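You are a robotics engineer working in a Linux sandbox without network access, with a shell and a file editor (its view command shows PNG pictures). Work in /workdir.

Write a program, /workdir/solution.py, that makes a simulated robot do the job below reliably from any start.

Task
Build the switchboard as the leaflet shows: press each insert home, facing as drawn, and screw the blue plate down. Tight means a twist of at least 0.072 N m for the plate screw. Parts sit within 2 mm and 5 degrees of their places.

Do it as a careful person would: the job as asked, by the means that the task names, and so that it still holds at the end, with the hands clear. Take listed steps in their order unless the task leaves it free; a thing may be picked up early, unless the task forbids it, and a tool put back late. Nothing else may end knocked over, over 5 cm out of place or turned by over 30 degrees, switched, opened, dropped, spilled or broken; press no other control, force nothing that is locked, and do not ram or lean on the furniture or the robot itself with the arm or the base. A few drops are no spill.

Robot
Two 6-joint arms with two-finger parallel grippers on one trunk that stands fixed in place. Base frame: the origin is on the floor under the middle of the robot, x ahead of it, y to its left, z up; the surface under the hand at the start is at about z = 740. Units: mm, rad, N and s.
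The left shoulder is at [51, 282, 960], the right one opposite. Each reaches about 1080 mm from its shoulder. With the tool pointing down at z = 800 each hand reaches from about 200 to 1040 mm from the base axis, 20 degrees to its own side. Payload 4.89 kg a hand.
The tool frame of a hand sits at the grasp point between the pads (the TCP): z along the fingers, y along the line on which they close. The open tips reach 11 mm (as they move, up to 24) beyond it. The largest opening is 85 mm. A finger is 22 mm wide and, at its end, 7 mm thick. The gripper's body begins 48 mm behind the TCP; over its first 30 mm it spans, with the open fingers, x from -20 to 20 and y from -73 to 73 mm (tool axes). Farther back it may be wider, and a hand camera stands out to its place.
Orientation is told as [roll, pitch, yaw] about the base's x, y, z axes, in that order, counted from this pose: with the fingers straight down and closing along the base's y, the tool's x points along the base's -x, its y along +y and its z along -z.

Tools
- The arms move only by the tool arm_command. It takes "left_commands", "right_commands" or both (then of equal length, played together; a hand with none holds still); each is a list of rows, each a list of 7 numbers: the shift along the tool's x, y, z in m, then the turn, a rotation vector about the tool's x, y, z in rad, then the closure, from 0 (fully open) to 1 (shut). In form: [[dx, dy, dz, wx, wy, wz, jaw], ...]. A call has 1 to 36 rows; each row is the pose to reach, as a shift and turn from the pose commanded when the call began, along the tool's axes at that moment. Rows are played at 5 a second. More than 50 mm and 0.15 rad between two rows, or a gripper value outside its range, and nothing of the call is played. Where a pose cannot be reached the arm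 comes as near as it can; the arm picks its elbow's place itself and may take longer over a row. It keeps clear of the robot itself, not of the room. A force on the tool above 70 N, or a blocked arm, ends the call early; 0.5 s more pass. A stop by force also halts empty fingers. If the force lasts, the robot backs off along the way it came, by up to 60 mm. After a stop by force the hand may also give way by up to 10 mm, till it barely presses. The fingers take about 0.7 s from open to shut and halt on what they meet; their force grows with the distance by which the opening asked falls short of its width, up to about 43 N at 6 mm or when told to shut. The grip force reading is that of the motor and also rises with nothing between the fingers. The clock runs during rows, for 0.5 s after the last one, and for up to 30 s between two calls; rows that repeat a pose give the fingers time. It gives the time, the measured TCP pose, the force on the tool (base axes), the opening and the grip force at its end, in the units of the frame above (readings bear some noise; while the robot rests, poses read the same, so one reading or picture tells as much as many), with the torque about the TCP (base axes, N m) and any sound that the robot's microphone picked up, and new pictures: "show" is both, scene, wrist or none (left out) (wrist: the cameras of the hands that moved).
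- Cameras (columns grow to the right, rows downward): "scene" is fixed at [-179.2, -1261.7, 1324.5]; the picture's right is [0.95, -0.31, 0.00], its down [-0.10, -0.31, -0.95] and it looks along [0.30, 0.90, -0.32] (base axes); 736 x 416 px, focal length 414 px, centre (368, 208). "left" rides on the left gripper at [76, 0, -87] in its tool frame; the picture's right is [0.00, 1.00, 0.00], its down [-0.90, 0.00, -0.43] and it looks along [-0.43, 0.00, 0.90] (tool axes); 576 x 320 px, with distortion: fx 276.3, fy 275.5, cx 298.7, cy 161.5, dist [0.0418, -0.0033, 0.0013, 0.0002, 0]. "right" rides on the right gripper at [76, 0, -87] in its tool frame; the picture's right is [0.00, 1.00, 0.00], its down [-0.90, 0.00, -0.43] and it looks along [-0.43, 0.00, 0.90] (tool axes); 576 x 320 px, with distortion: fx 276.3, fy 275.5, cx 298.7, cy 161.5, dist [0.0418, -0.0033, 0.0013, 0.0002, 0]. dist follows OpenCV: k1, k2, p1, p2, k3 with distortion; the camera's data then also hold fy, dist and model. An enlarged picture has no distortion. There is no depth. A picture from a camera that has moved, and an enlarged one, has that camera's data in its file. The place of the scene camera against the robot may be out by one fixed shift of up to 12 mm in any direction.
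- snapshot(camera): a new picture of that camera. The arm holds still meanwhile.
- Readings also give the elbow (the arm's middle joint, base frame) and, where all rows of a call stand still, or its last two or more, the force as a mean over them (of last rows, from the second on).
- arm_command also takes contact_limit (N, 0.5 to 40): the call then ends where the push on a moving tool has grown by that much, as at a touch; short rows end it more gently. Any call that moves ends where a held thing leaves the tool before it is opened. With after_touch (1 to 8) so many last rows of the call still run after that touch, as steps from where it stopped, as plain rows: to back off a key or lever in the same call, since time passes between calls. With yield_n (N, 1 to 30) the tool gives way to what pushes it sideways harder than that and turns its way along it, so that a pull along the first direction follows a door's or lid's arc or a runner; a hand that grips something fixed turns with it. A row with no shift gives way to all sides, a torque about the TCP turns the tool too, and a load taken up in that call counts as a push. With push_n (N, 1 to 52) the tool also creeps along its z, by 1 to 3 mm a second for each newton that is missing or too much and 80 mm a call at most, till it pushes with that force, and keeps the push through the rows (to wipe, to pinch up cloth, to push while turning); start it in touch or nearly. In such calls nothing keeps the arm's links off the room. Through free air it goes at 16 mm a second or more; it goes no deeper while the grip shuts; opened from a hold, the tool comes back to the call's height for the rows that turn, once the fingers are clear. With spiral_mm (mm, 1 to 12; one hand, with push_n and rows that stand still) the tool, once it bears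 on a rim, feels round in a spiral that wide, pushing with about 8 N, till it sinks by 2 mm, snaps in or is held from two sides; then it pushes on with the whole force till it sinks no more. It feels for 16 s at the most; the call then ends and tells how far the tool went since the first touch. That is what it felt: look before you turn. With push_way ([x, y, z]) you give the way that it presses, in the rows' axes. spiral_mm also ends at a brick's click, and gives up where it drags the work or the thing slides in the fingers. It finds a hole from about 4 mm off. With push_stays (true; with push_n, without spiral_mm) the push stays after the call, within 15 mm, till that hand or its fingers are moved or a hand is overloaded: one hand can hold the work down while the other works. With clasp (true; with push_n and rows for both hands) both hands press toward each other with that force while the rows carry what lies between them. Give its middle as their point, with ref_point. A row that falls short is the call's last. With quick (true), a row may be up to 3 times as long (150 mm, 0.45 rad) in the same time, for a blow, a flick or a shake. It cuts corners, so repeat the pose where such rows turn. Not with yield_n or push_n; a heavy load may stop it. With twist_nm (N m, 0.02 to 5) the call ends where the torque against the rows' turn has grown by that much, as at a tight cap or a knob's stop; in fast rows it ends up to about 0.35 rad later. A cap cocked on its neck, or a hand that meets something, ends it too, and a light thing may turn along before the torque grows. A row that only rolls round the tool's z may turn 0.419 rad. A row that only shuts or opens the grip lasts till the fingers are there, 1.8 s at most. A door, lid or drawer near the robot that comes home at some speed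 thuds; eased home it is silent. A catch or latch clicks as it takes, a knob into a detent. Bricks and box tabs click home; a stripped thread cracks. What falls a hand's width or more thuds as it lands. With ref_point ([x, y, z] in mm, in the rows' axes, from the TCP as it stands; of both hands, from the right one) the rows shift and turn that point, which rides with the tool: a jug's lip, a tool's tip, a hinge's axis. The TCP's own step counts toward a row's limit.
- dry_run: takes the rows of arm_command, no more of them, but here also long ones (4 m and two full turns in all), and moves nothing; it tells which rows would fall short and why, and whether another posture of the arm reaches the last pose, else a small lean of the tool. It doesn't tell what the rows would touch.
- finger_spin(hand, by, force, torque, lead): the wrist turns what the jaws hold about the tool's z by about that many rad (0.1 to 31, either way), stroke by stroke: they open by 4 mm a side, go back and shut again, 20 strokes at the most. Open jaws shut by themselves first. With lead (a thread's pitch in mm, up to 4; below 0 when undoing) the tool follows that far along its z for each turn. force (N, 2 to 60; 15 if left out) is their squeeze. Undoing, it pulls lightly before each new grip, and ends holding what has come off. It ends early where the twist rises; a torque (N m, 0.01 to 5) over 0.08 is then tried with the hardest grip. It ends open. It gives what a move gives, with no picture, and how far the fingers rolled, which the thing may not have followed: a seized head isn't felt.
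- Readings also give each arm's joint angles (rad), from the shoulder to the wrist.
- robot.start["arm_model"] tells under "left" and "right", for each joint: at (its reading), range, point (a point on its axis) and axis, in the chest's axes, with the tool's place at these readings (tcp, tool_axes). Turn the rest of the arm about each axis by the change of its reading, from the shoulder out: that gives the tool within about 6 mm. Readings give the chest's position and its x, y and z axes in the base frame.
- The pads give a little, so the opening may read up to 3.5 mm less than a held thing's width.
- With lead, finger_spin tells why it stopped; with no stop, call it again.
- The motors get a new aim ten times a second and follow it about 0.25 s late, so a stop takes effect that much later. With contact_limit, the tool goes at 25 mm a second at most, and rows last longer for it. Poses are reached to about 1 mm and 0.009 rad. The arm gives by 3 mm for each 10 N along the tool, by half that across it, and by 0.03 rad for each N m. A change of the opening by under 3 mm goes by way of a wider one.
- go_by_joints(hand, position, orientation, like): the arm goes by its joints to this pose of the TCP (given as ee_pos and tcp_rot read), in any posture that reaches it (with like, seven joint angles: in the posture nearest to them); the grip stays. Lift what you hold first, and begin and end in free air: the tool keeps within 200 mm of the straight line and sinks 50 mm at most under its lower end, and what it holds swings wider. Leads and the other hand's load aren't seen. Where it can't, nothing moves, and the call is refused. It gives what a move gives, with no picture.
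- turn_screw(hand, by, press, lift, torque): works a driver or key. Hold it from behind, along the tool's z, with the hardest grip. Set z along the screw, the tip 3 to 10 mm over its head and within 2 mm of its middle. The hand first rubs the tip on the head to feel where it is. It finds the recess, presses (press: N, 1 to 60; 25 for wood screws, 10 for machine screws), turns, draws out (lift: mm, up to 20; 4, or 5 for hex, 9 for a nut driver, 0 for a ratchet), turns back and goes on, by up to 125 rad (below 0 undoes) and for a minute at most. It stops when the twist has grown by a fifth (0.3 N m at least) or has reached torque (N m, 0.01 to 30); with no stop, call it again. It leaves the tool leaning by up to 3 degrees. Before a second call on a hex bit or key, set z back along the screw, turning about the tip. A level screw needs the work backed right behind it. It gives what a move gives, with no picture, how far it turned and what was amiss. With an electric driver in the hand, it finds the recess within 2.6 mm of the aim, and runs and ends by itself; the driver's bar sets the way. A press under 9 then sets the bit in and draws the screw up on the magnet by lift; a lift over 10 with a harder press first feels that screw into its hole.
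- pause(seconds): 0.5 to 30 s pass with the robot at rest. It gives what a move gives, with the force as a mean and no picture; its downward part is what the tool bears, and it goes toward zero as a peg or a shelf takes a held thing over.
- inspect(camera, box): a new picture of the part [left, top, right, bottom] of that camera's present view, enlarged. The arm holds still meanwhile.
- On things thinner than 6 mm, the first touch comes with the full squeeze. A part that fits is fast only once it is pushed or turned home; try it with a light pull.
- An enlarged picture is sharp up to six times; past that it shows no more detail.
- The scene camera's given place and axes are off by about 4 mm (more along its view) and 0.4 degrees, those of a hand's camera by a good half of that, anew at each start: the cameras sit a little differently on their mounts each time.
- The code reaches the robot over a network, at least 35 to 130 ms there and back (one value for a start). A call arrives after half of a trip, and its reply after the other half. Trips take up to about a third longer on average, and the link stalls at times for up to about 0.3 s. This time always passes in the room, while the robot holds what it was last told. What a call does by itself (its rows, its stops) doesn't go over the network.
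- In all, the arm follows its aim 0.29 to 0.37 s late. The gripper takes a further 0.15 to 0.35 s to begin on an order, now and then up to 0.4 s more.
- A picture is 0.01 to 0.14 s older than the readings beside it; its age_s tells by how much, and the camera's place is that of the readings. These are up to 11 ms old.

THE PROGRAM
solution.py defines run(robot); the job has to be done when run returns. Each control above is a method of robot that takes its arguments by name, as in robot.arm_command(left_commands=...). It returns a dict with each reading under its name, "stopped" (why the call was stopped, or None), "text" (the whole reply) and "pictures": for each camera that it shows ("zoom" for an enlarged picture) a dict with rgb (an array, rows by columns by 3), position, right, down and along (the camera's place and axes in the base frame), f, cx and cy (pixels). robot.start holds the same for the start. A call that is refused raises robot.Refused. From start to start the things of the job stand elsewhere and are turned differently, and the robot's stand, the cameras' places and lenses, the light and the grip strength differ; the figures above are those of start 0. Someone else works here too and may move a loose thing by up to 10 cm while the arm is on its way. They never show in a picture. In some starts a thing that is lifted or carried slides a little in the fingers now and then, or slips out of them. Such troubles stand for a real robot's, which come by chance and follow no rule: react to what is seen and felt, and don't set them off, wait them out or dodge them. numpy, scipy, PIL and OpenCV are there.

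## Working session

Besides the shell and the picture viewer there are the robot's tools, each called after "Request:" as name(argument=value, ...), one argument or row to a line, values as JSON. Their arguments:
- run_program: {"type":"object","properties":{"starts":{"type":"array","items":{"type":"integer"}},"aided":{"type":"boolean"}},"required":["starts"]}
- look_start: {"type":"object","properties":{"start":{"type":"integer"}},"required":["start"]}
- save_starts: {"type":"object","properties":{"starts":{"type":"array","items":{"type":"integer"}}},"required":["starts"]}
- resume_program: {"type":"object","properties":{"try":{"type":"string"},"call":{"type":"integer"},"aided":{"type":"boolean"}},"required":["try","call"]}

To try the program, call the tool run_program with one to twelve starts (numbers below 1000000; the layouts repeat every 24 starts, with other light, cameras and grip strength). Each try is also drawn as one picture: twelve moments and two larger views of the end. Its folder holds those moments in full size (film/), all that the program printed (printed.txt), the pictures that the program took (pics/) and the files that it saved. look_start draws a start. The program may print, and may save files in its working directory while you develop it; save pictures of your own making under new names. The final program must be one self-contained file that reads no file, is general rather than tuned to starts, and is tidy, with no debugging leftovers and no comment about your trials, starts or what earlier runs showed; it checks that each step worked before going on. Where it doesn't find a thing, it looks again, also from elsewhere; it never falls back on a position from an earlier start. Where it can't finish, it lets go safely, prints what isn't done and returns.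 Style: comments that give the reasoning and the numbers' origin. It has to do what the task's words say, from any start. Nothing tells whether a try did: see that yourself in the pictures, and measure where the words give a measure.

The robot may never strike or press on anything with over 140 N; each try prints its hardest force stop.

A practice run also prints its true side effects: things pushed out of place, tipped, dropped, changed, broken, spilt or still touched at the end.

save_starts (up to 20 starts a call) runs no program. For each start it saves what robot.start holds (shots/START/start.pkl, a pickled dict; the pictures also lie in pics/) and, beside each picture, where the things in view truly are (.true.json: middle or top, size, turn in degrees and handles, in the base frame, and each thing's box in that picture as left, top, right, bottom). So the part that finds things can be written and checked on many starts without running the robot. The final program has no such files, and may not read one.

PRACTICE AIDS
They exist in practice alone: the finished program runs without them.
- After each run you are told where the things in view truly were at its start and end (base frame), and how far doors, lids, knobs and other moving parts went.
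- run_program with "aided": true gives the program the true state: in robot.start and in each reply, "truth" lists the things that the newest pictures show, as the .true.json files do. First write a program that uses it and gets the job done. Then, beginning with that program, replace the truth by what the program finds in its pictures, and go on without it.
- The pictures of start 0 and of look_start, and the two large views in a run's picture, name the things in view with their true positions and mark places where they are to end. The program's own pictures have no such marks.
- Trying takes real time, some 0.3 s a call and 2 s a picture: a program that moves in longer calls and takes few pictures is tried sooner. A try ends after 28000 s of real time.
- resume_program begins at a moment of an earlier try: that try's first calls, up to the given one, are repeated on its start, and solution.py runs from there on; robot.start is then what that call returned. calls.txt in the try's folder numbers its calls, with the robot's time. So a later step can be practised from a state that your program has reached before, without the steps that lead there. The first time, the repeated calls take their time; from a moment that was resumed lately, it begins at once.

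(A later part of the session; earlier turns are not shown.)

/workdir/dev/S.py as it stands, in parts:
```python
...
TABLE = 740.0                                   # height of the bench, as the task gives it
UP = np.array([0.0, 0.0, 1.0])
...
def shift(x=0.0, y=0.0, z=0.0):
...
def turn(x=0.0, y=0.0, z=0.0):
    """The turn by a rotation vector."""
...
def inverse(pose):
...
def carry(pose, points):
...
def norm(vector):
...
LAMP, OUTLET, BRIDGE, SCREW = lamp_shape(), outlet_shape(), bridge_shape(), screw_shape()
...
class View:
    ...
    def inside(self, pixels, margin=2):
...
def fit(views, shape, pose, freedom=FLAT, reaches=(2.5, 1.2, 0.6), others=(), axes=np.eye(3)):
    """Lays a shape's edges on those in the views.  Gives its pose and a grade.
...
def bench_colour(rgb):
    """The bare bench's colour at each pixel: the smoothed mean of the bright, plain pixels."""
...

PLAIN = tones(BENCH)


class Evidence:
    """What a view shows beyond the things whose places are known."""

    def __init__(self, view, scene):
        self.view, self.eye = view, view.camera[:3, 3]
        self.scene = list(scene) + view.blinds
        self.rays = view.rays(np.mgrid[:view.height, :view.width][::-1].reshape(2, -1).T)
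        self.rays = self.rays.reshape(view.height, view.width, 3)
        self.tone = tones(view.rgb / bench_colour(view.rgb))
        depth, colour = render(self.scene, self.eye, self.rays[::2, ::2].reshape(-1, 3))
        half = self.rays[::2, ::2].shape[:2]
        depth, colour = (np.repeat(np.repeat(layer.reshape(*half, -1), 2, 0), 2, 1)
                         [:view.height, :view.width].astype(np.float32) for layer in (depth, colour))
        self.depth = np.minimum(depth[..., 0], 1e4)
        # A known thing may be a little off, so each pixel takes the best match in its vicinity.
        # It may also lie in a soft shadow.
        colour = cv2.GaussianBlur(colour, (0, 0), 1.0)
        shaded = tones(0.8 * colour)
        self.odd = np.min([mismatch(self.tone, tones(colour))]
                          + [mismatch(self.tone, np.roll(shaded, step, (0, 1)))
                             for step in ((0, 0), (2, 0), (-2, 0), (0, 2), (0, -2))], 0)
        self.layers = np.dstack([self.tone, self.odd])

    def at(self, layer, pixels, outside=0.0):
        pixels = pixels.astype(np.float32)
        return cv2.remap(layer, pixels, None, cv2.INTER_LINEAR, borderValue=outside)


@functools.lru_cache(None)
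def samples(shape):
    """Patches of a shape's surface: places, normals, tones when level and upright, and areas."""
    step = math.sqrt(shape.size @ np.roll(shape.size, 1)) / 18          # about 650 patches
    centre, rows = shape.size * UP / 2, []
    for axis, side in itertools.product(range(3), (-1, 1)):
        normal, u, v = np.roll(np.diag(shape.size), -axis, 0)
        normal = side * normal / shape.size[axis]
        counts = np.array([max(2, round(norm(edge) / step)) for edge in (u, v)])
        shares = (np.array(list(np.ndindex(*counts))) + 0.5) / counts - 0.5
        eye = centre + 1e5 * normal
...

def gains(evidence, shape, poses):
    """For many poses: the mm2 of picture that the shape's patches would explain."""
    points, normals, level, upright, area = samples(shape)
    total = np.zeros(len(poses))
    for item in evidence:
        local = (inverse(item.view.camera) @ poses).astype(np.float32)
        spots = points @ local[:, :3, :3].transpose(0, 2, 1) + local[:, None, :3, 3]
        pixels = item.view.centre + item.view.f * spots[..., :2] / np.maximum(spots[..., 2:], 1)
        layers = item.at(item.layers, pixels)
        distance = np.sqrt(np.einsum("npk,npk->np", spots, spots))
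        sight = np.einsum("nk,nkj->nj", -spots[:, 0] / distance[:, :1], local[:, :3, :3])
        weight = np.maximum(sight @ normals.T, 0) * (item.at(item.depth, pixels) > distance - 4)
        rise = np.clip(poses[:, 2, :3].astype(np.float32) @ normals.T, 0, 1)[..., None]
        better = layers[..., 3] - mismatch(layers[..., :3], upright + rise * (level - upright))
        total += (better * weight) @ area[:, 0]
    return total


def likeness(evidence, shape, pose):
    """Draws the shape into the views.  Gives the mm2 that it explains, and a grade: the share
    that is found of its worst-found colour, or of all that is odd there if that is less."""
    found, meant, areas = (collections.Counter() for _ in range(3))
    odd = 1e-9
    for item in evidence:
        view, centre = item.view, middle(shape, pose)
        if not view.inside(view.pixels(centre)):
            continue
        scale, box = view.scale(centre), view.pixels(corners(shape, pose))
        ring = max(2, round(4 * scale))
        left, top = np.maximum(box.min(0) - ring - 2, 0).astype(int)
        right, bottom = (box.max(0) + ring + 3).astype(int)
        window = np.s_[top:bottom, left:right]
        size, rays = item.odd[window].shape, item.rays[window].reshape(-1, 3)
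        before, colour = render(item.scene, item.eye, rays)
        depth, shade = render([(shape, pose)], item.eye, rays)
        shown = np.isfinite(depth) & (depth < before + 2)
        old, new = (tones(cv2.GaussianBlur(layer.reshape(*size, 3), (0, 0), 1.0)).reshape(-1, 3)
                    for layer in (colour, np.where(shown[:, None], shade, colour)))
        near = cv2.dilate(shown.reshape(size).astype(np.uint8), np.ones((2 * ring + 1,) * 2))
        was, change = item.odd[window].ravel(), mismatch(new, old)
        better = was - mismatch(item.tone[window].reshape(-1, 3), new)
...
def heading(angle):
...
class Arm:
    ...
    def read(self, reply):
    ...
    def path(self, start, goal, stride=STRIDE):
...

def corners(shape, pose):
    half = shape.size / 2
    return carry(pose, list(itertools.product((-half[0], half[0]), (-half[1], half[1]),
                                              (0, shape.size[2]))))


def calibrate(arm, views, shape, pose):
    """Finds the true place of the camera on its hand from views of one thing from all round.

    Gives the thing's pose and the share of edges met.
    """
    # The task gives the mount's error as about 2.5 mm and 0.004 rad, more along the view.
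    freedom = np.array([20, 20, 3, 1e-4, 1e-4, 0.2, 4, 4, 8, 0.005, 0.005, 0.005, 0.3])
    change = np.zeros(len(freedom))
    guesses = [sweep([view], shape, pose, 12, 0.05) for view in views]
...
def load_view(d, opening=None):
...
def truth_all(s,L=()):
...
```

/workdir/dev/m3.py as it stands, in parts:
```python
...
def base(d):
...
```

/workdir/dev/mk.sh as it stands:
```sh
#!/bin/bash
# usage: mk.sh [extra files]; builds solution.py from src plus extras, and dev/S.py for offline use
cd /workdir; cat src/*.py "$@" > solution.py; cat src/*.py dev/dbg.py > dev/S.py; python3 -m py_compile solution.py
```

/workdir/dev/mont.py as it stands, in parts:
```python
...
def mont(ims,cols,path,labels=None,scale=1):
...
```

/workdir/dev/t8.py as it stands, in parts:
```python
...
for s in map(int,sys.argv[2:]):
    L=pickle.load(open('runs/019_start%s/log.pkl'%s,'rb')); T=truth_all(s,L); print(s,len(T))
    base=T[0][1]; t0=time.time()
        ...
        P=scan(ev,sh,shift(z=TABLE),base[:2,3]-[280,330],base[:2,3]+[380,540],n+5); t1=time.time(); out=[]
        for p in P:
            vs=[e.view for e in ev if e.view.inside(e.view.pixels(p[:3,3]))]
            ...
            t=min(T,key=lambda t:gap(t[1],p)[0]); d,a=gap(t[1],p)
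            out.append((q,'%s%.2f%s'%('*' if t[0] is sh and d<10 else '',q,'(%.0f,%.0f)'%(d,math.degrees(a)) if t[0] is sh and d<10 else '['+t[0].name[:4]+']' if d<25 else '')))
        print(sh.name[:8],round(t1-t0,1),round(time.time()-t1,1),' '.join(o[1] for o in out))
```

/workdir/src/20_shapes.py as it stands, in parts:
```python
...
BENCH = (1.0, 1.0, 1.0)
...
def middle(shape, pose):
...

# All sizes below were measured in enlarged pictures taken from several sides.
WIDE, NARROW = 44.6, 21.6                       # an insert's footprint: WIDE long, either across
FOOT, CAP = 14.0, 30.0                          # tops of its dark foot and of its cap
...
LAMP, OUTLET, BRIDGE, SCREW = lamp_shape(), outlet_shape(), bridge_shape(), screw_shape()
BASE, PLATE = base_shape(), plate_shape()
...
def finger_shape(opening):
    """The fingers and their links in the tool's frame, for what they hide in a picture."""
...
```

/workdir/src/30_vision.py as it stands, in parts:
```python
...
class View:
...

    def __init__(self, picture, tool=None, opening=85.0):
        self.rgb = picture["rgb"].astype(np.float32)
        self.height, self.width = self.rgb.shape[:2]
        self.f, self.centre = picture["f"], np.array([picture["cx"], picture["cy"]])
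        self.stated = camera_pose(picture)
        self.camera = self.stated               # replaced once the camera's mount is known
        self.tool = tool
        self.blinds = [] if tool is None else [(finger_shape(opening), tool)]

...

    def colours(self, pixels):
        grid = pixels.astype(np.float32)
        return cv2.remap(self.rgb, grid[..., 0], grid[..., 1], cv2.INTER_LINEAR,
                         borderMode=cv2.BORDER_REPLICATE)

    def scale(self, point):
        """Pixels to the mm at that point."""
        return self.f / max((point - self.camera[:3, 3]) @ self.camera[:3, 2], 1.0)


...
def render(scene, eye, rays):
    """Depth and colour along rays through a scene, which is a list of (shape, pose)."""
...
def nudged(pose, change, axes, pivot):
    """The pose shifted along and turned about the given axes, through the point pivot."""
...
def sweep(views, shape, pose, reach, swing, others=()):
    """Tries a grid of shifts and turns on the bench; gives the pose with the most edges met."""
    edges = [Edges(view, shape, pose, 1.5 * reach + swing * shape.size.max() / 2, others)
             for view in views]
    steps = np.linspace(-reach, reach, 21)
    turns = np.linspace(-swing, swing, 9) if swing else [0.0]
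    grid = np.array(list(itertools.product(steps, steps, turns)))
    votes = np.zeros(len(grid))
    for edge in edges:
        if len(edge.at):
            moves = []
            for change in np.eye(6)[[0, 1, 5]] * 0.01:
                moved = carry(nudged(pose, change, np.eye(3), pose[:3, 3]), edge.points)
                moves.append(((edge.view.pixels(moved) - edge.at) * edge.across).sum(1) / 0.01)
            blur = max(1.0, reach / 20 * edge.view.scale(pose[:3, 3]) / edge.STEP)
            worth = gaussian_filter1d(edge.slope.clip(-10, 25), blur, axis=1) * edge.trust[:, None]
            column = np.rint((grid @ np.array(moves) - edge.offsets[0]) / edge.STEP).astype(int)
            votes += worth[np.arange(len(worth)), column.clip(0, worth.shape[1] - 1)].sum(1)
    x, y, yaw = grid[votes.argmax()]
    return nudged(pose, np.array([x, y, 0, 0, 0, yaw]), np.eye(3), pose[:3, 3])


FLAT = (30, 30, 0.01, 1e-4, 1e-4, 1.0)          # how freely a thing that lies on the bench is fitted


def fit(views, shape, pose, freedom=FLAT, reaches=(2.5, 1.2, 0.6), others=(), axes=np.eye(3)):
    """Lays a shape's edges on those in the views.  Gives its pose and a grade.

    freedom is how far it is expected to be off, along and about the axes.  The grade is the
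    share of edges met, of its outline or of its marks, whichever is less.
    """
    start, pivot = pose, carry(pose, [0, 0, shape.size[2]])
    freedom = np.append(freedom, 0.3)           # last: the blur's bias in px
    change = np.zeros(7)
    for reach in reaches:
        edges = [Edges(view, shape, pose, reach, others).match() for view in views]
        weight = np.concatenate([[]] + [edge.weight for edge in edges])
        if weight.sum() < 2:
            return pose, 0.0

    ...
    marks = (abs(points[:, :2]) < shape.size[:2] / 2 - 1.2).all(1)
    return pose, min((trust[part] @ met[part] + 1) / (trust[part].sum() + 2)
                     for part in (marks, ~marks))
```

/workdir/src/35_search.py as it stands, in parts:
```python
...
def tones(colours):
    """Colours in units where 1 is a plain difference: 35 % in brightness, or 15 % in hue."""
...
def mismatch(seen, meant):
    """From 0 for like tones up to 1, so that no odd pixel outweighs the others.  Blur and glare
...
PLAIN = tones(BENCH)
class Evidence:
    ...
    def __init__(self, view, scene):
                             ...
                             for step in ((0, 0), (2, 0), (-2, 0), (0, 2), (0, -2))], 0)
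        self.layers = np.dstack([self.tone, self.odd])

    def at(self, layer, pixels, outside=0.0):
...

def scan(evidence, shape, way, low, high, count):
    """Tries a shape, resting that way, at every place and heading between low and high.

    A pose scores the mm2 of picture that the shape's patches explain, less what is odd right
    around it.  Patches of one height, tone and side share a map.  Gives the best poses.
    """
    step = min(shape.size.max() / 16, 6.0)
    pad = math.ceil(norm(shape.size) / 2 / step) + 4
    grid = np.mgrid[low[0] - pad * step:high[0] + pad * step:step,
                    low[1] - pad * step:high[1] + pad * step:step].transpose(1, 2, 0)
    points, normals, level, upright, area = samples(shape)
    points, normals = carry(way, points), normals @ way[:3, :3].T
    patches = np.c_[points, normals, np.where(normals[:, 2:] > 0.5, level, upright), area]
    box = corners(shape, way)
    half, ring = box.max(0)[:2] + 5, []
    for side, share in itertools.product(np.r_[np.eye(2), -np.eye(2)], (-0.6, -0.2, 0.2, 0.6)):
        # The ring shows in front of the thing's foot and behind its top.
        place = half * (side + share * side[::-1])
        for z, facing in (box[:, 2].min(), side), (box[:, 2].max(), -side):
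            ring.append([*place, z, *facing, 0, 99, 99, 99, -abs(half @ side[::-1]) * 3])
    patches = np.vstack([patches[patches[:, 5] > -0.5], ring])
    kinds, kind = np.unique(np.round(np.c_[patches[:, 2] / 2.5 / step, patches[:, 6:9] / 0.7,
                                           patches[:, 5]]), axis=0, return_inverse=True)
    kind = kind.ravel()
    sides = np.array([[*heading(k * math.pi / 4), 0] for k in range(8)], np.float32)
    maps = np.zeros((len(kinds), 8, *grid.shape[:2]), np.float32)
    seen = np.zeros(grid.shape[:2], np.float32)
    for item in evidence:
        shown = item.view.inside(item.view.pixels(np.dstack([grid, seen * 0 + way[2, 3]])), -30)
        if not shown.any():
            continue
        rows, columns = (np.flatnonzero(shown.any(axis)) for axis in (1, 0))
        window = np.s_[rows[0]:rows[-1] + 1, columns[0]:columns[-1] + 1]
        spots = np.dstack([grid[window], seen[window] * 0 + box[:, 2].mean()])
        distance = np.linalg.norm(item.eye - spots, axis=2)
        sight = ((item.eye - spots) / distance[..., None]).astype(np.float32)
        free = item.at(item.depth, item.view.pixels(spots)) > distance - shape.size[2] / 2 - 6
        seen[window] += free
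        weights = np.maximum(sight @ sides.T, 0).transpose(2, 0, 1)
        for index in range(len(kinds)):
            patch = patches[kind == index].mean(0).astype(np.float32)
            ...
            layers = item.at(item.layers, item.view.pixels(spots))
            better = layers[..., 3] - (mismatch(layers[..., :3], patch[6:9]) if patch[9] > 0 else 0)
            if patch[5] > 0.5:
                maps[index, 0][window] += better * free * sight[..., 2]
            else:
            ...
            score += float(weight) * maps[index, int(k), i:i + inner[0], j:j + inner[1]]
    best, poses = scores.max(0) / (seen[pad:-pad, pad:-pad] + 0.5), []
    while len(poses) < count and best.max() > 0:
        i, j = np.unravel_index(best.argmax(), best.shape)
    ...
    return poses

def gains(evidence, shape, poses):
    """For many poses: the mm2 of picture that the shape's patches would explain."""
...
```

```bash
cd /workdir && python3 - <<'E'
p='src/35_search.py'; s=open(p).read()
s=s.replace('''            better = layers[..., 3] - (mismatch(layers[..., :3], patch[6:9]) if patch[9] > 0 else 0)
''','''            # Shading alone changes a pale patch a good deal, so there only plain differences count.
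            least = 0.5 if patch[9] < 0 or norm(patch[6:9] - PLAIN) < 1 else 0.0
            better = np.maximum(layers[..., 3], least) - np.maximum(
                mismatch(layers[..., :3], patch[6:9]) * (patch[9] > 0), least)
''')
s=s.replace('''    best, poses = scores.max(0) / (seen[pad:-pad, pad:-pad] + 0.5), []
''','''    seen = cv2.blur(seen, (pad, pad))[pad:-pad, pad:-pad]
    best, poses = scores.max(0) * (seen > 0.8) / (seen + 0.5), []
''')
open(p,'w').write(s)
E
dev/mk.sh; export OMP_NUM_THREADS=1; python3 dev/t8.py whole 0 20 19 > /tmp/o1 & python3 dev/t8.py whole 6 14 21 >/tmp/o2; wait; cat /tmp/o1 /tmp/o2 | grep -v "^ev"
```

```text
0 16
socket 3.7 3.7 *0.97(0,0) *0.92(0,0) *0.80(1,1) 0.12 0.27[regu]
regulato 4.4 2.7 *0.93(0,0) 0.17 0.12 0.10 0.24[char] 0.11
fuse bas 2.1 0.9 *0.76(1,180) 0.04[sock] 0.18[char] 0.24[regu] 0.02[main] 0.15
main swi 2.6 1.1 *0.89(1,0) 0.02 0.02 0.05 0.11 0.18
cream sw 2.8 1.6 0.02[main] 0.03[main] 0.24[sock] *0.61(3,8) *0.93(1,1) 0.13 0.38[fuse] *0.78(1,0)
pilot la 2.2 0.4 *0.89(1,179) 0.07[main] 0.17
charging 1.9 0.5 0.07 *0.67(1,180) 0.23 0.21 0.18 0.14
fuse bri 4.3 0.5 0.30 0.26 0.17 0.34 0.18 0.38
screw 7.4 0.8 0.19 0.15 0.16 0.17 0.21[char] 0.20[char] 0.24 0.29 0.36
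20 16
socket 2.7 2.5 *0.61(0,0) *0.78(1,1) *0.61(1,0)
regulato 3.1 2.6 *0.77(1,0) 0.25[char] 0.14 0.11 0.10 0.06
fuse bas 2.0 0.9 0.09[sock] 0.03[sock] 0.42[pilo] 0.22[char] 0.12[crea] 0.06
main swi 2.9 1.1 *0.73(1,0) 0.05 0.07 0.03 0.05 0.09[main]
cream sw 2.9 1.4 0.11[main] 0.13[main] *0.73(1,1) 0.09[main] 0.24 0.21 0.09[sock] 0.50
pilot la 2.0 0.2 *0.89(1,1) 0.09[main]
charging 1.9 0.5 0.10 *0.67(2,180) 0.29[main] 0.05 0.11 0.27
fuse bri 4.0 0.7 0.24 0.21 0.13 0.13 0.08 0.09
screw 6.8 0.5 0.37 0.24 0.28 0.26 0.25 0.34 0.38 0.24 0.25
19 18
socket 2.8 0.9 0.00 0.00 0.23 0.21 0.00 0.00 0.00 0.00
regulato 2.7 2.3 0.15 0.15 0.11 0.20 0.14 0.14
fuse bas 1.7 0.5 0.13[char] 0.23 0.05 0.09 0.19 0.12
main swi 2.5 1.2 *0.85(1,0) 0.02 0.05 0.05 0.04 0.16[main]
cream sw 2.6 1.5 0.03[main] *0.88(1,0) 0.10[main] *0.91(1,0) *0.80(1,0) 0.00 0.46[char] 0.00
pilot la 2.1 0.3 *0.96(1,180) 0.01[main] 0.04 0.00
charging 1.8 0.4 0.18 0.10 0.19 0.19 0.17 0.13
fuse bri 4.1 0.5 0.31 0.17 0.22 *0.68(1,0) 0.11 0.13
screw 7.7 0.7 0.24[char] 0.20[char] 0.22[char] 0.19[char] 0.29 0.29 0.27 0.15 0.25
6 16
socket 4.3 4.6 *0.88(0,0) 0.12 *0.92(1,0) 0.20 *0.94(1,0) 0.09 0.30[char] 0.26
regulato 3.3 2.2 0.16 0.08 0.14 0.14 *0.73(0,90) 0.09
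fuse bas 1.8 0.9 0.16[char] 0.08 0.12 0.10[sock] 0.36[pilo] 0.08
main swi 2.5 1.1 *0.94(1,0) 0.02 0.05 0.02 0.07 0.11
cream sw 2.6 1.7 0.11[main] *0.95(1,0) *0.96(1,0) 0.09 0.09[main] 0.31[char] *0.84(1,0) 0.31[pilo]
pilot la 2.0 0.5 *0.86(1,0) 0.19 0.20[main] 0.30[char]
charging 1.8 0.6 *0.75(0,179) 0.06 0.11 0.07 0.08 0.06
fuse bri 4.0 0.4 0.35 0.28 0.23 0.22 0.34 *0.68(1,179)
screw 6.1 0.6 0.10[char] 0.20[char] 0.32 0.30 0.17 0.30 0.39 0.35 0.25
14 16
socket 2.5 2.2 *0.96(1,0) *0.84(1,1) 0.16[regu] *0.98(1,0)
regulato 2.8 2.6 *0.83(2,0) 0.27[char] 0.08 0.14 0.13 0.12
fuse bas 2.0 1.1 0.42[pilo] 0.30[regu] 0.02[sock] 0.19[crea] 0.34[main] 0.19[crea]
main swi 2.7 1.1 *0.79(1,0) 0.07 0.05 0.06 0.04 0.12[main]
cream sw 2.4 1.4 0.11[main] *0.75(1,1) *0.71(1,3) 0.44[pilo] 0.04[main] *0.80(1,0) 0.05 0.17[main]
pilot la 2.0 0.3 *0.77(1,180) 0.07[main]
charging 1.8 0.6 *0.61(1,178) 0.33[main] 0.31 0.06 0.06 0.20
fuse bri 3.6 0.5 0.26 0.35 0.31 *0.77(1,178) 0.28 0.30
screw 7.1 0.7 0.28 0.33[char] 0.19 0.16[char] 0.25[char] 0.22[char] 0.27 0.29[crea] 0.33[char]
21 16
socket 2.8 4.5 *0.99(0,0) *0.98(1,1) *0.89(1,0) 0.34[char] 0.29 0.21 0.21 0.25
regulato 2.8 2.2 *0.98(1,0) 0.16 0.13 0.10 0.12 0.18
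fuse bas 1.7 1.1 0.16[char] 0.02[sock] *0.89(1,1) 0.19[crea] 0.02[sock] 0.26[regu]
main swi 2.6 1.2 *0.90(1,0) 0.11 0.07 0.07 0.09 0.07
cream sw 2.8 1.8 0.02[main] *0.95(1,0) *0.88(0,0) 0.19[char] *0.96(0,0) 0.07[main] 0.21 0.25
pilot la 2.1 0.4 *0.91(1,179) 0.07[main] 0.38[char]
charging 1.8 0.7 *0.78(1,0) 0.11 0.06 0.11 0.06 0.11
fuse bri 4.1 0.5 0.24 0.31 0.20 0.29 0.24 0.25
screw 7.4 0.8 0.19 0.36[char] 0.20[char] 0.33 0.17 0.32 0.26 0.13 0.19
```

```bash
cd /workdir && cp src/35_search.py /tmp/35_old.py && python3 - <<'E'
p='src/35_search.py'; s=open(p).read()
a=s.index('def scan'); b=s.index('def gains')
s=s[:a]+'''def scan(evidence, shape, way, low, high, count):
    """Tries a shape, resting that way, at every place and heading between low and high.

    The views are laid over each other at the height of its top, and compared with the shape
    drawn likewise.  Gives the best poses, each with its correlation.
    """
    box = corners(shape, way)
    step, level = min(shape.size.max() / 24, 4.0), box[:, 2].max()
    if shape is SCREW:                          # its dark shank shows better than its head
        step, level = 1.2, box[:, 2].mean()
    pad = math.ceil((np.linalg.norm(box[:, :2], axis=1).max() + 7) / step)

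    def grid(low, high):
        y, x = np.mgrid[low[1] - pad * step:high[1] + (pad + 0.5) * step:step,
                        low[0] - pad * step:high[0] + (pad + 0.5) * step:step]
        return np.dstack([x, y, np.full(x.shape, level)])

    spots = grid((0, 0), (0, 0))
    drawn = 0
    for angle in np.arange(6) * math.pi / 3:
        eye = np.append(180 * heading(angle), level + 360)
        rays = (spots - eye).reshape(-1, 3)
        colour = render([(shape, way)], eye, rays / np.linalg.norm(rays, axis=1)[:, None])[1]
        drawn += tones(cv2.GaussianBlur(colour.reshape(spots.shape), (0, 0), 0.8)) / 6
    window = (abs(spots[..., :2]) < box[:, :2].max(0) + 6).all(2).astype(np.float32)

    spots = grid(low, high)
    picture, seen = np.zeros(spots.shape, np.float32), np.zeros(spots.shape[:2], np.float32)
    for item in evidence:
        pixels, distance = item.view.pixels(spots), np.linalg.norm(spots - item.eye, axis=2)
        weight = (item.at(item.depth, pixels) > distance - 5) * (400 / distance) ** 4
        picture += weight[..., None] * item.at(item.news, pixels)
        seen += weight
    picture /= seen[..., None] + 0.05
    layers = [*cv2.split(picture), (picture ** 2).sum(2)]

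    yaws = np.arange(0, 2 * math.pi / shape.facings, min(math.pi / 18, 12 / shape.size.max()))
    scores = []
    for yaw in yaws[:1] if shape is SCREW and way[2, 2] > 0.9 else yaws:
        spin = cv2.getRotationMatrix2D((pad, pad), -math.degrees(yaw), 1)
        mask, model = (cv2.warpAffine(layer, spin, window.shape, borderMode=cv2.BORDER_REPLICATE)
                       for layer in (window, drawn))
        mask /= mask.sum()
        model -= np.tensordot(mask, model, 2)
        *means, square = (cv2.matchTemplate(layer, mask, cv2.TM_CCORR) for layer in layers)
        shared = cv2.matchTemplate(picture, model * mask[..., None], cv2.TM_CCORR)
        scores.append(2 * shared / (square - sum(mean ** 2 for mean in means)
                                    + (mask[..., None] * model ** 2).sum()))
    best, found = np.max(scores, 0), []
    while len(found) < count and best.max() > 0.1:
        i, j = np.unravel_index(best.argmax(), best.shape)
        yaw = yaws[np.argmax([score[i, j] for score in scores])]
        found.append((shift(*spots[i + pad, j + pad, :2]) @ turn(z=yaw) @ way, best[i, j]))
        cv2.circle(best, (int(j), int(i)), round(0.45 * shape.size.max() / step), 0, -1)
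    return found


'''+s[b:]
s=s.replace('''        self.layers = np.dstack''','''        self.news = (self.tone - tones(colour)) * np.where(self.depth < 1e4, self.odd, 1)[..., None]
        self.layers = np.dstack''')
open(p,'w').write(s)
p='dev/t8.py'; s=open(p).read()
s=s.replace("for p in P:","for p,c in P:").replace("'%s%.2f%s'%('*' if t[0] is sh and d<10 else '',q,","'%s%.0f/%.0f%s'%('*' if t[0] is sh and d<10 else '',c*100,q*100,").replace('n+5','n+3')
open(p,'w').write(s)
E
dev/mk.sh; export OMP_NUM_THREADS=1; python3 dev/t8.py whole 0 20 19 > /tmp/o1 & python3 dev/t8.py whole 6 14 21 >/tmp/o2; wait; cat /tmp/o1 /tmp/o2 | grep -v "^ev"
```

```text
0 16
socket 3.4 4.7 *76/80(1,1) *71/92(0,0) *69/97(0,0) 53/31[sock] 48/30[sock] 47/27[sock]
regulato 3.3 2.6 *84/93(0,0) 57/5 55/14[char] 53/20
fuse bas 2.1 0.6 *70/76(1,180) 53/17 48/11 47/4
main swi 3.0 0.8 *91/89(1,0) 63/30 60/23 59/27
cream sw 3.2 1.0 *83/93(1,1) *79/78(1,1) *76/91(2,0) 68/13 68/25[crea] 67/25
pilot la 1.8 0.6 *95/90(1,179) 33/15 27/24 27/16
charging 2.0 0.5 *81/67(1,180) 53/21[regu] 47/17 47/8
fuse bri 3.2 0.6 *77/64(1,179) 59/27 55/19 55/19
screw 1.2 0.7 *87/63(1,26) 81/33 80/48 72/23 69/35 69/28[fuse] 68/12
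20 16
socket 4.0 5.0 *76/78(1,1) *73/61(0,0) *64/60(1,0) 49/27[sock] 45/28[sock] 30/11[sock]
regulato 3.7 2.8 *76/77(1,0) 59/11 57/26[char] 52/26
fuse bas 1.8 0.4 *68/88(0,180) 57/10 49/0 48/12
main swi 3.4 0.8 *91/73(1,0) 72/18 65/32 62/23
cream sw 3.0 1.5 *76/73(1,1) *76/66(1,1) 73/19 *72/71(0,2) 60/14 54/24
pilot la 1.5 0.6 *94/89(1,1) 26/17 25/24[regu] 24/18
charging 1.6 0.5 *72/67(2,180) 59/18 55/20[regu] 51/20
fuse bri 2.5 0.5 *88/72(1,1) 53/7 49/17 47/9
screw 1.1 0.7 83/16 *79/40(2,168) 77/67 *77/63(2,25) 75/17[sock] 74/21 71/12[sock]
19 18
socket 2.4 3.7 *61/87(1,0) *58/95(1,1) *54/97(1,1) 33/30[sock] 30/20[sock] 29/9[sock]
regulato 2.3 2.4 *74/85(1,0) 50/21 49/8 49/19[fuse]
fuse bas 1.3 0.6 *62/83(1,179) 52/1 49/1 48/4
main swi 2.4 0.8 *89/85(1,0) 60/14 59/17 57/20
cream sw 2.4 1.8 *84/91(1,0) *79/80(1,0) *79/88(1,0) 71/32 69/34 61/31
pilot la 1.8 0.3 *90/96(1,180) 39/15 27/15 25/35
charging 1.4 0.3 61/9[char] 57/10 55/8 55/20
fuse bri 2.3 0.6 *87/68(1,0) 56/38 52/18 50/16
screw 1.0 0.5 *81/50(1,50) *76/61(1,144) 73/23 71/37 70/27 68/32 67/34
6 16
socket 3.4 4.3 *78/94(1,0) *70/88(0,0) *67/92(1,0) 43/31[sock] 43/36[sock] 41/31[sock]
regulato 3.3 3.4 *84/73(0,89) 56/13 54/12[char] 53/4
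fuse bas 1.9 0.8 *57/95(0,0) 57/1 50/12 49/21
main swi 3.2 0.9 *87/93(1,1) 62/24 59/16 59/19
cream sw 3.1 1.5 *88/96(1,0) *80/86(1,0) *80/95(1,0) 77/31 69/34 65/35
pilot la 2.0 0.5 *95/86(1,0) 41/3 36/14 34/14
charging 1.9 0.5 *87/75(0,179) 57/24 57/25 56/19
fuse bri 3.3 0.4 *92/68(1,179) 63/63 57/6 49/10
screw 1.2 0.5 75/9[regu] 72/19 72/21 72/25 72/14 71/13 71/23
14 16
socket 3.1 3.1 *83/84(1,1) *70/96(1,0) *64/98(1,0) 52/17[sock] 52/29[sock] 42/24[sock]
regulato 3.5 2.3 *81/83(2,0) 60/22[char] 55/14 52/6
fuse bas 1.7 0.5 *61/96(1,179) 51/11[crea] 49/12 48/4
main swi 3.6 0.8 *93/78(1,0) 64/23 61/28 60/25
cream sw 3.3 1.3 *83/76(2,2) *82/80(1,0) *82/75(1,1) 76/19 75/30 66/28
pilot la 1.6 0.5 *95/77(1,180) 27/16 27/13[char] 25/8
charging 1.7 0.6 *73/61(1,178) 57/22[regu] 51/23[pilo] 51/33[char]
fuse bri 2.6 0.3 *90/76(1,178) 53/4 53/5 52/4
screw 1.1 0.6 *87/50(2,136) 85/66 *85/52(1,61) 81/35 76/16[sock] 71/19[sock] 67/28[sock]
21 16
socket 2.4 3.7 *78/98(1,1) *73/89(1,0) *69/99(0,0) 47/31[sock] 44/24[sock] 43/31[sock]
regulato 2.5 3.0 *81/98(1,0) 52/22[char] 49/14 47/17
fuse bas 1.4 0.7 *55/89(1,1) 52/3 47/10 47/15
main swi 2.5 0.8 *84/90(1,0) 63/36 59/17 59/15
cream sw 2.4 1.4 82/30 *79/96(0,0) *79/95(1,0) 78/30 *77/88(0,0) 74/30
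pilot la 1.7 0.4 *81/91(1,1) 25/32[regu] 24/18 23/20
charging 1.6 0.6 *74/78(1,0) 50/20[regu] 48/18 43/21[char]
fuse bri 2.8 0.6 *87/80(1,0) 56/18 48/23 47/23
screw 1.0 0.7 *84/75(0,43) 81/63 *79/69(0,55) 76/16 76/78 71/21 70/20
```

```bash
cd /workdir && cat > dev/t13.py <<'E'
import sys; sys.path.insert(0,'dev')
from S import *
from mont import mont
ims=[]
for s in map(int,sys.argv[1:]):
    L=pickle.load(open('runs/019_start%s/log.pkl'%s,'rb')); T=truth_all(s,L); base=T[0][1]
    ev=[Evidence(load_view(d),[t for t in T if t[0] not in (SCREW,OUTLET)]) for n,d in L if n=='whole']
    lo,hi=base[:2,3]-[280,330],base[:2,3]+[380,540]; k=1.5
    y,x=np.mgrid[lo[1]:hi[1]:k,lo[0]:hi[0]:k]; spots=np.dstack([x,y,x*0+750]); pic=0; seen=0
    for e in ev:
        px=e.view.pixels(spots); d=np.linalg.norm(spots-e.eye,axis=2); w=(e.at(e.depth,px)>d-40)*(400/d)**4
        pic=pic+w[...,None]*e.at(e.view.rgb/bench_colour(e.view.rgb),px); seen=seen+w
    im=np.clip(200*pic/(seen[...,None]+1e-3),0,255).astype(np.uint8); P=lambda p:tuple(((p[:2,3]-lo)/k).astype(int))
    for sh,p in T:
        if sh in(SCREW,OUTLET): cv2.circle(im,P(p),12,(0,160,0),1)
    for p,c in scan(ev,SCREW,shift(z=TABLE),lo,hi,7):
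        vs=[e.view for e in ev if e.view.inside(e.view.pixels(p[:3,3]))]; p,q=fit(vs,SCREW,p,(9,9,.01,1e-4,1e-4,1e-4),(3,2,1))
        cv2.circle(im,P(p),9,(255,0,0),1); cv2.putText(im,'%.0f/%.0f'%(100*c,100*q),(P(p)[0]+10,P(p)[1]),0,.4,(255,0,0),1)
    ims.append(im)
mont(ims,4,'v/a.png')
E
python3 dev/t13.py 0 6 19 20
```

```text
(no output)
```

View /workdir/v/a.png

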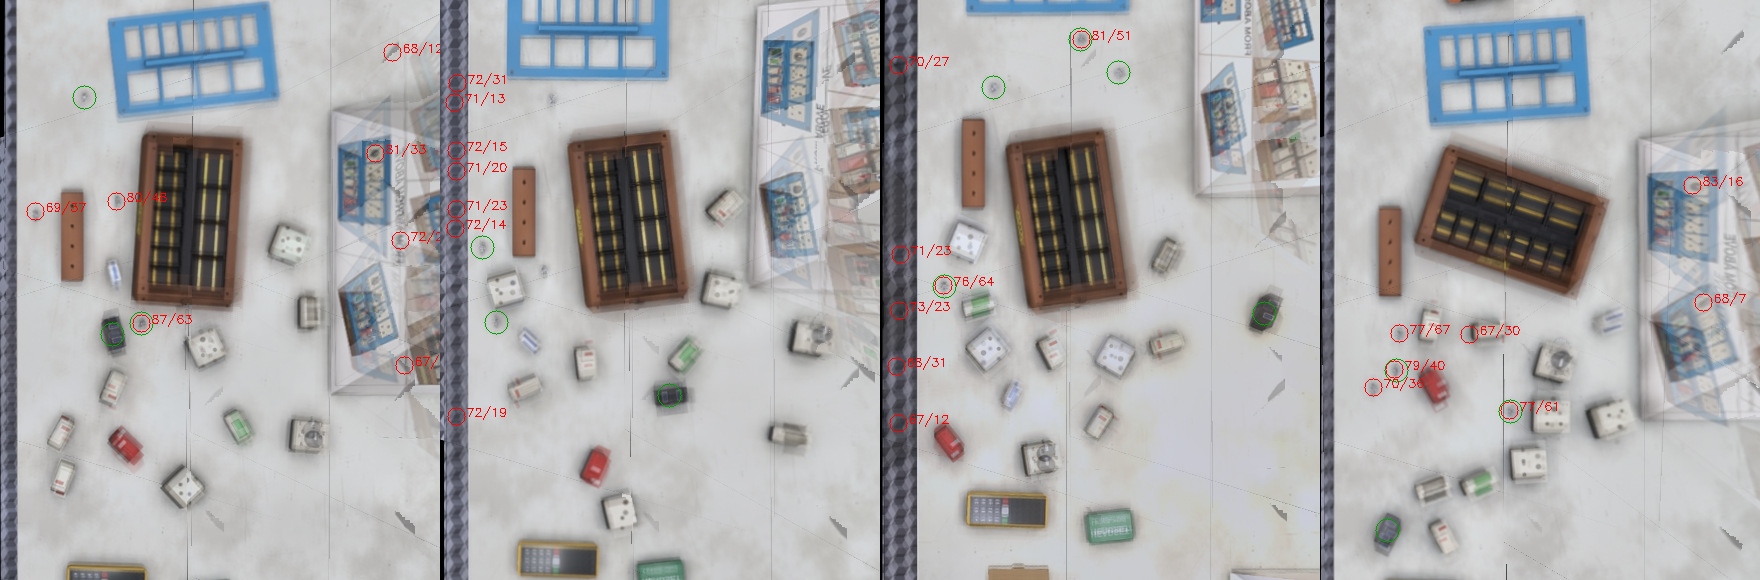

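```bash
cd /workdir && python3 - <<'E'
p='src/35_search.py'; s=open(p).read()
a=s.index('class Evidence'); b=s.index('@functools.lru_cache(None)\ndef samples')
s=s[:a]+'''class Evidence:
    """What a view shows beyond the things whose places are known."""

    def __init__(self, view, scene):
        self.view, self.eye = view, view.camera[:3, 3]
        pixels = np.mgrid[0.5:view.height:2, 0.5:view.width:2].transpose(1, 2, 0)[..., ::-1]
        rays = view.rays(pixels.reshape(-1, 2))
        depth, colour, hand = (
            cv2.resize(layer.reshape(*pixels.shape[:2], -1).astype(np.float32),
                       (view.width, view.height), interpolation=cv2.INTER_NEAREST)
            for layer in (*render(scene, self.eye, rays), render(view.blinds, self.eye, rays)[0]))
        # The hand is drawn only roughly, so it is taken to hide 6 px more all round.
        self.depth = np.minimum(depth, cv2.erode(np.minimum(hand, FAR), np.ones((13, 13))))
        tone = tones(view.rgb / bench_colour(view.rgb))
        colour = cv2.GaussianBlur(colour, (0, 0), 1.0)
        # What is known may lie in a soft shadow, and be 2 px off.
        shaded = tones(0.8 * colour)
        self.odd = np.min([mismatch(tone, tones(colour))]
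                          + [mismatch(tone, np.roll(shaded, step, (0, 1)))
                             for step in ((0, 0), (2, 0), (-2, 0), (0, 2), (0, -2))], 0)
        self.news = (tone - tones(colour)) * np.where(depth < FAR, self.odd ** 2, 1)[..., None]
        self.layers = np.dstack([tone, self.odd])

    def read(self, layer, points, within=5.0):
        """A layer's values at points of the room, and which points nothing known hides."""
        pixels = self.view.pixels(points).astype(np.float32)
        depth = cv2.remap(self.depth, pixels, None, cv2.INTER_NEAREST)
        distance = np.sqrt(np.einsum("...k,...k", points - self.eye, points - self.eye))
        return (cv2.remap(layer, pixels, None, cv2.INTER_LINEAR),
                (depth > distance - within) & self.view.inside(pixels))


def grid_of(low, high, step, level):
    y, x = np.mgrid[low[1]:high[1] + step / 2:step, low[0]:high[0] + step / 2:step]
    return np.dstack([x, y, np.full(x.shape, level)])


'''+s[b:]
s=s.replace("PLAIN = tones(BENCH)","PLAIN = tones(BENCH)\nFAR = 1e4                                       # the depth where nothing known is in the way")
old=s[s.index("    def grid(low, high):"):s.index("    drawn = 0")]
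s=s.replace(old,"    margin = np.full(2, pad * step)\n    spots = grid_of(-margin, margin, step, level)\n").replace("/ step)\n\n    margin","/ step)\n    margin")
old=s[s.index("    spots = grid(low, high)"):s.index("    picture /= seen")]
s=s.replace(old,'''    spots = grid_of(low - margin, high + margin, step, level)
    picture, seen = np.zeros(spots.shape, np.float32), np.zeros(spots.shape[:2], np.float32)
    for item in evidence:
        news, free = item.read(item.news, spots)
        weight = free * (400 / np.linalg.norm(spots - item.eye, axis=2)) ** 4    # near is sharp
        picture += weight[..., None] * news
        seen += weight
''')
s=s.replace("def scan(evidence, shape, way, low, high, count):","def scan(evidence, shape, way, low, high, count, allowed=lambda spots: True):")
s=s.replace("    best, found = np.max(scores, 0), []","    best, found = np.max(scores, 0) * allowed(spots[pad:-pad, pad:-pad]), []")
s=s.replace("best.max() > 0.1","best.max() > 0.25")
# move samples after scan
a=s.index('@functools.lru_cache(None)\ndef samples'); b=s.index('def scan'); c=s.index('def gains')
s=s[:a]+s[b:c]+s[a:b]
s+='''def gains(evidence, shape, poses):
    """For many poses: how much of what is odd in the views the shape's patches would explain."""
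    points, normals, level, upright, area = samples(shape)
    poses = poses.astype(np.float32)
    spots = points @ poses[:, :3, :3].transpose(0, 2, 1) + poses[:, None, :3, 3]
    meant = upright + np.clip(poses[:, 2, :3] @ normals.T, 0, 1)[..., None] * (level - upright)
    total = 0
    for item in evidence:
        layers, free = item.read(item.layers, spots, 3.0)
        sight = np.einsum("nk,nkj->nj", item.eye - poses[:, :3, 3], poses[:, :3, :3])
        facing = np.maximum(sight @ normals.T, 0) / np.linalg.norm(sight, axis=1)[:, None]
        total += ((layers[..., 3] - mismatch(layers[..., :3], meant)) * facing * free) @ area[:, 0]
    return total


def breed(evidence, shape, spots, chance):
    """Finds a thing that may lie anyhow on others, near one of the spots.

    Of many random poses the best ones, no two alike, are kept and varied ever less.
    """
    size, centre = shape.size.max(), shift(z=shape.size[2] / 2)
    ways = np.array(resting(shape)) @ centre
    poses = ways[chance.integers(len(ways), size=3000)]
    spin = Rotation.from_rotvec(np.outer(chance.uniform(-math.pi, math.pi, len(poses)), UP))
    poses[:, :3, :3] = spin.as_matrix() @ poses[:, :3, :3]
    poses[:, :3, 3] += spots[chance.integers(len(spots), size=len(poses))]
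    for vary, count in zip(np.geomspace(1, 0.08, 12), np.geomspace(50, 5, 12)):
        noise = vary * chance.normal(size=(len(poses), 6))
        noise[::30] = 0
        poses[:, :3, 3] += noise[:, :3] * size / 8
        noise[:, 3:] *= min(0.3, 15 / size)
        poses[:, :3, :3] = Rotation.from_rotvec(noise[:, 3:]).as_matrix() @ poses[:, :3, :3]
        rest, best = poses[np.argsort(-gains(evidence, shape, poses @ inverse(centre)))], []
        while len(rest) and len(best) < count:
            best.append(rest[0])
            rest = rest[(np.linalg.norm((rest - rest[0])[:, :3, 3], axis=1) > size / 3)
                        | (np.einsum("nij,ij->n", rest[:, :3, :3], rest[0, :3, :3]) < 2.6)]
        poses = np.repeat(best, 30, 0)
    return list(best @ inverse(centre))


def resting(shape):
    """The ways that a shape can rest on a level face, over the origin; the first is upright."""
    if shape in (BASE, PLATE):
        return [np.eye(4)]
    if shape is SCREW:                          # it lies on the rims of its head and of its tip
        return [np.eye(4), shift(z=3.7) @ turn(y=math.pi / 2 - 0.15) @ shift(z=-shape.size[2] / 2)]
    size = np.minimum(shape.size, [99, 99, CAP])
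    turns = [np.eye(4), turn(y=math.pi / 2), turn(x=math.pi / 2), turn(y=math.pi)]
    return [shift(z=abs(way[2, :3]) @ size / 2) @ way @ shift(z=-size[2] / 2) for way in turns]


def twins(shape, pose):
    """The pose, and those in which the shape fills the same room but shows other marks."""
    if shape is SCREW:
        return [pose]
    count = (4 if shape.size[0] == shape.size[1] else 2) // shape.facings
    poses = [pose @ turn(z=2 * math.pi * k / count) for k in range(count)]
    if pose[2, 2] < 0.7:
        poses += [pose @ shift(z=min(shape.size[2], CAP)) @ turn(y=math.pi) for pose in poses]
    return poses


def tilt_of(pose):
    return math.acos(min(1.0, pose[2, 2]))


def is_level(shape, pose):
    """Whether a thing rests on the bench itself, in any way."""
    if shape is SCREW:
        return middle(shape, pose)[2] < TABLE + (12.5 if tilt_of(pose) < 0.1 else 6)
    return abs(pose[2, :3]).max() > 0.998 and corners(shape, pose)[:, 2].min() < TABLE + 3


def recognise(views, shape, pose, others, reach, loose=False):
    """Fits a shape near a pose, in all the ways that it may face.  Gives pose and grade."""
    views = [view for view in views if view.inside(view.pixels(middle(shape, pose)))]
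    spin = 0.0 if shape is SCREW and tilt_of(pose) < 0.3 else 1.0
    freedom = (30, 30, 6, 0.2, 0.2, spin) if loose else (30, 30, 0.7, 0, 0, spin)
    swing = spin * min(0.2, 2 * reach / shape.size.max())
    return max((fit(views, shape, sweep(views, shape, twin, reach, swing, others), freedom,
                    (4, 2.5, 1.2, 0.6)[not loose:], others) for twin in twins(shape, pose)),
               key=lambda result: result[1])
'''
open(p,'w').write(s)
p='src/30_vision.py'; s=open(p).read()
s=s.replace('''FLAT = (30, 30, 0.01, 1e-4, 1e-4, 1.0)          # how freely a thing that lies on the bench is fitted


def fit(views, shape, pose, freedom=FLAT, reaches''','''def fit(views, shape, pose, freedom, reaches''')
s=s.replace('''        self.blinds = [] if tool is None else [(finger_shape(opening), tool)]''','''        self.blinds = [(finger_shape(opening), tool)]''').replace("def __init__(self, picture, tool=None, opening=85.0):","def __init__(self, picture, tool, opening):")
s=s.replace('''    return pose, min((trust[part] @ met[part] + 1) / (trust[part].sum() + 2)''','''    return pose, min((trust[part] @ met[part] + 1.2) / (trust[part].sum() + 2)''')
s=s.replace("start, pivot = pose, carry(pose, [0, 0, shape.size[2]])","start, pivot = pose, middle(shape, pose)")
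old=s[s.index("    def colours(self"):s.index("    def scale(")]
s=s.replace(old,'''    def colours(self, pixels):
        return cv2.remap(self.rgb, pixels.astype(np.float32), None, cv2.INTER_LINEAR,
                         borderMode=cv2.BORDER_REPLICATE)

''')
s=s.replace("    x, y, yaw = grid[votes.argmax()]\n    return nudged(pose, np.array([x, y, 0, 0, 0, yaw]), np.eye(3), pose[:3, 3])","    x, y, yaw = grid[votes.argmax()] * votes.any()\n    return nudged(pose, np.array([x, y, 0, 0, 0, yaw]), np.eye(3), pivot)")
s=s.replace("moved = carry(nudged(pose, change, np.eye(3), pose[:3, 3]), edge.points)","moved = carry(nudged(pose, change, np.eye(3), pivot), edge.points)").replace("    steps = np.linspace(-reach, reach, 21)","    pivot, steps = middle(shape, pose), np.linspace(-reach, reach, 21)")
open(p,'w').write(s)
p='src/20_shapes.py'; s=open(p).read()
s=s.replace('''# All sizes below''','''def corners(shape, pose):
    half = shape.size / 2
    return carry(pose, list(itertools.product((-half[0], half[0]), (-half[1], half[1]),
                                              (0, shape.size[2]))))


# All sizes below''')
open(p,'w').write(s)
p='src/40_arm.py'; s=open(p).read()
s=s.replace(s[s.index('def corners'):s.index('def calibrate')],'')
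open(p,'w').write(s)
E
cat > src/37_bench.py <<'E'


# ---------------------------------------------------------------------------- the bench's map

def disc(radius):
    return cv2.getStructuringElement(cv2.MORPH_ELLIPSE, (2 * round(radius) + 1,) * 2)


class Bench:
    """A map of the bench: where it is bare, and how high what else stands there may be."""

    CELL, LOW, HIGH = 2.0, np.array([100.0, -1000.0]), np.array([1500.0, 1000.0])
    SMALL, TALL = 28.0, 275.0                   # heights taken for small things, and for a leaflet

    def __init__(self):
        self.grid = grid_of(self.LOW, self.HIGH, self.CELL, TABLE)
        self.bare = np.zeros(self.grid.shape[:2], np.uint8)
        self.clutter = np.full(self.bare.shape, TABLE + self.TALL, np.float32)
        self.large = self.bare > 0              # where large things are, or no bench at all

    def cells(self, points):
        return np.rint((points[..., :2] - self.LOW) / self.CELL).astype(np.int32)

    def under(self, layer, points):
        cells = self.cells(points).clip(0, np.array(layer.shape[::-1]) - 1)
        return layer[cells[..., 1], cells[..., 0]]

    def heights(self, scene):
        """The height of the known things in each cell."""
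        pieces = []
        for shape, pose in scene:
            boxes = [*shape.blocks[:, :6], *([x - r, y - r, low, x + r, y + r, top]
                                             for x, y, r, low, top in shape.rods[:, :5])]
            pieces += [carry(pose, list(itertools.product(*np.reshape(box, (2, 3)).T)))
                       for box in boxes]
        layer = np.full(self.bare.shape, TABLE, np.float32)
        for piece in sorted(pieces, key=lambda piece: piece[:, 2].max()):
            cv2.fillConvexPoly(layer, cv2.convexHull(self.cells(piece)), piece[:, 2].max())
        return layer

    def learn(self, evidence, scene):
        """Takes as bare what most views show so; the known things are kept apart."""
        plain, seen = np.zeros((2, *self.bare.shape))
        for item in evidence:
            odd, free = item.read(cv2.dilate(item.odd, disc(1)), self.grid)
            plain += free & (odd < 0.4)
            seen += free
        known = cv2.dilate((self.heights(scene) > TABLE).astype(np.uint8), disc(12 / self.CELL))
        taken = ((plain <= seen / 2) & (known == 0)).astype(np.uint8)
        # White paper looks like the bench, so gaps under 50 mm are closed.  What is then over
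        # 90 mm across may be a leaflet: its blank rim is 20 mm wide, and it rises at 70 degrees.
        closed = cv2.morphologyEx(taken, cv2.MORPH_CLOSE, disc(25 / self.CELL)) * (known == 0)
        large = cv2.morphologyEx(closed, cv2.MORPH_OPEN, disc(45 / self.CELL))
        large = cv2.dilate(large, disc(20 / self.CELL)) * closed
        self.large, self.bare = large > 0, 1 - (taken | large)
        floor = np.cumsum(cv2.erode(self.bare, disc(5)), 1) == 0        # before the bench's edge
        floor &= ~floor[:, -1:]
        slope = 2.75 * self.CELL * cv2.distanceTransform(
            cv2.dilate(large * ~floor, disc(20 / self.CELL)), cv2.DIST_L2, 5)
        self.clutter = TABLE + np.clip(slope, self.SMALL * (taken * ~floor), self.TALL)

    def free_spots(self, scene, room):
        """Places with at least that much bare bench all round, 40 mm apart, and their room."""
        free = self.bare * (self.heights(scene) <= TABLE)
        space = cv2.distanceTransform(free, cv2.DIST_L2, 5)[::20, ::20] * self.CELL
        return self.grid[::20, ::20][space > room], space[space > room]
E
dev/mk.sh; cat > dev/t14.py <<'E'
import sys; sys.path.insert(0,'dev')
from S import *
from mont import mont
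ims=[]
for s in map(int,sys.argv[1:]):
    L=pickle.load(open('runs/019_start%s/log.pkl'%s,'rb')); T=truth_all(s,L); base=T[0][1]
    ev=[Evidence(load_view(d),T) for n,d in L if n=='whole']
    t0=time.time(); B=Bench(); B.learn(ev,T); print(time.time()-t0); pic=0; seen=0
    for e in ev:
        c,w=e.read(e.view.rgb/bench_colour(e.view.rgb),B.grid,45); pic=pic+w[...,None]*c; seen=seen+w
    im=np.clip(200*pic/(seen[...,None]+1e-3),0,255).astype(np.uint8)
    for lv,col in (20,(0,200,0)),(60,(255,160,0)),(150,(255,0,0)):
        m=(B.clutter>TABLE+lv).astype(np.uint8); im[cv2.morphologyEx(m,cv2.MORPH_GRADIENT,np.ones((2,2)))>0]=col
    for p in B.cells(B.free_spots(T,45)[0]): cv2.circle(im,tuple(map(int,p)),2,(0,0,255),-1)
    c=B.cells(base[:3,3]); ims.append(im[max(0,c[1]-280):c[1]+400,max(0,c[0]-190):c[0]+240])
mont(ims,4,'v/a.png')
E
python3 dev/t14.py 0 14 19 20
```

```text
1.8090248107910156
1.600567102432251
1.3263721466064453
1.484541893005371
```

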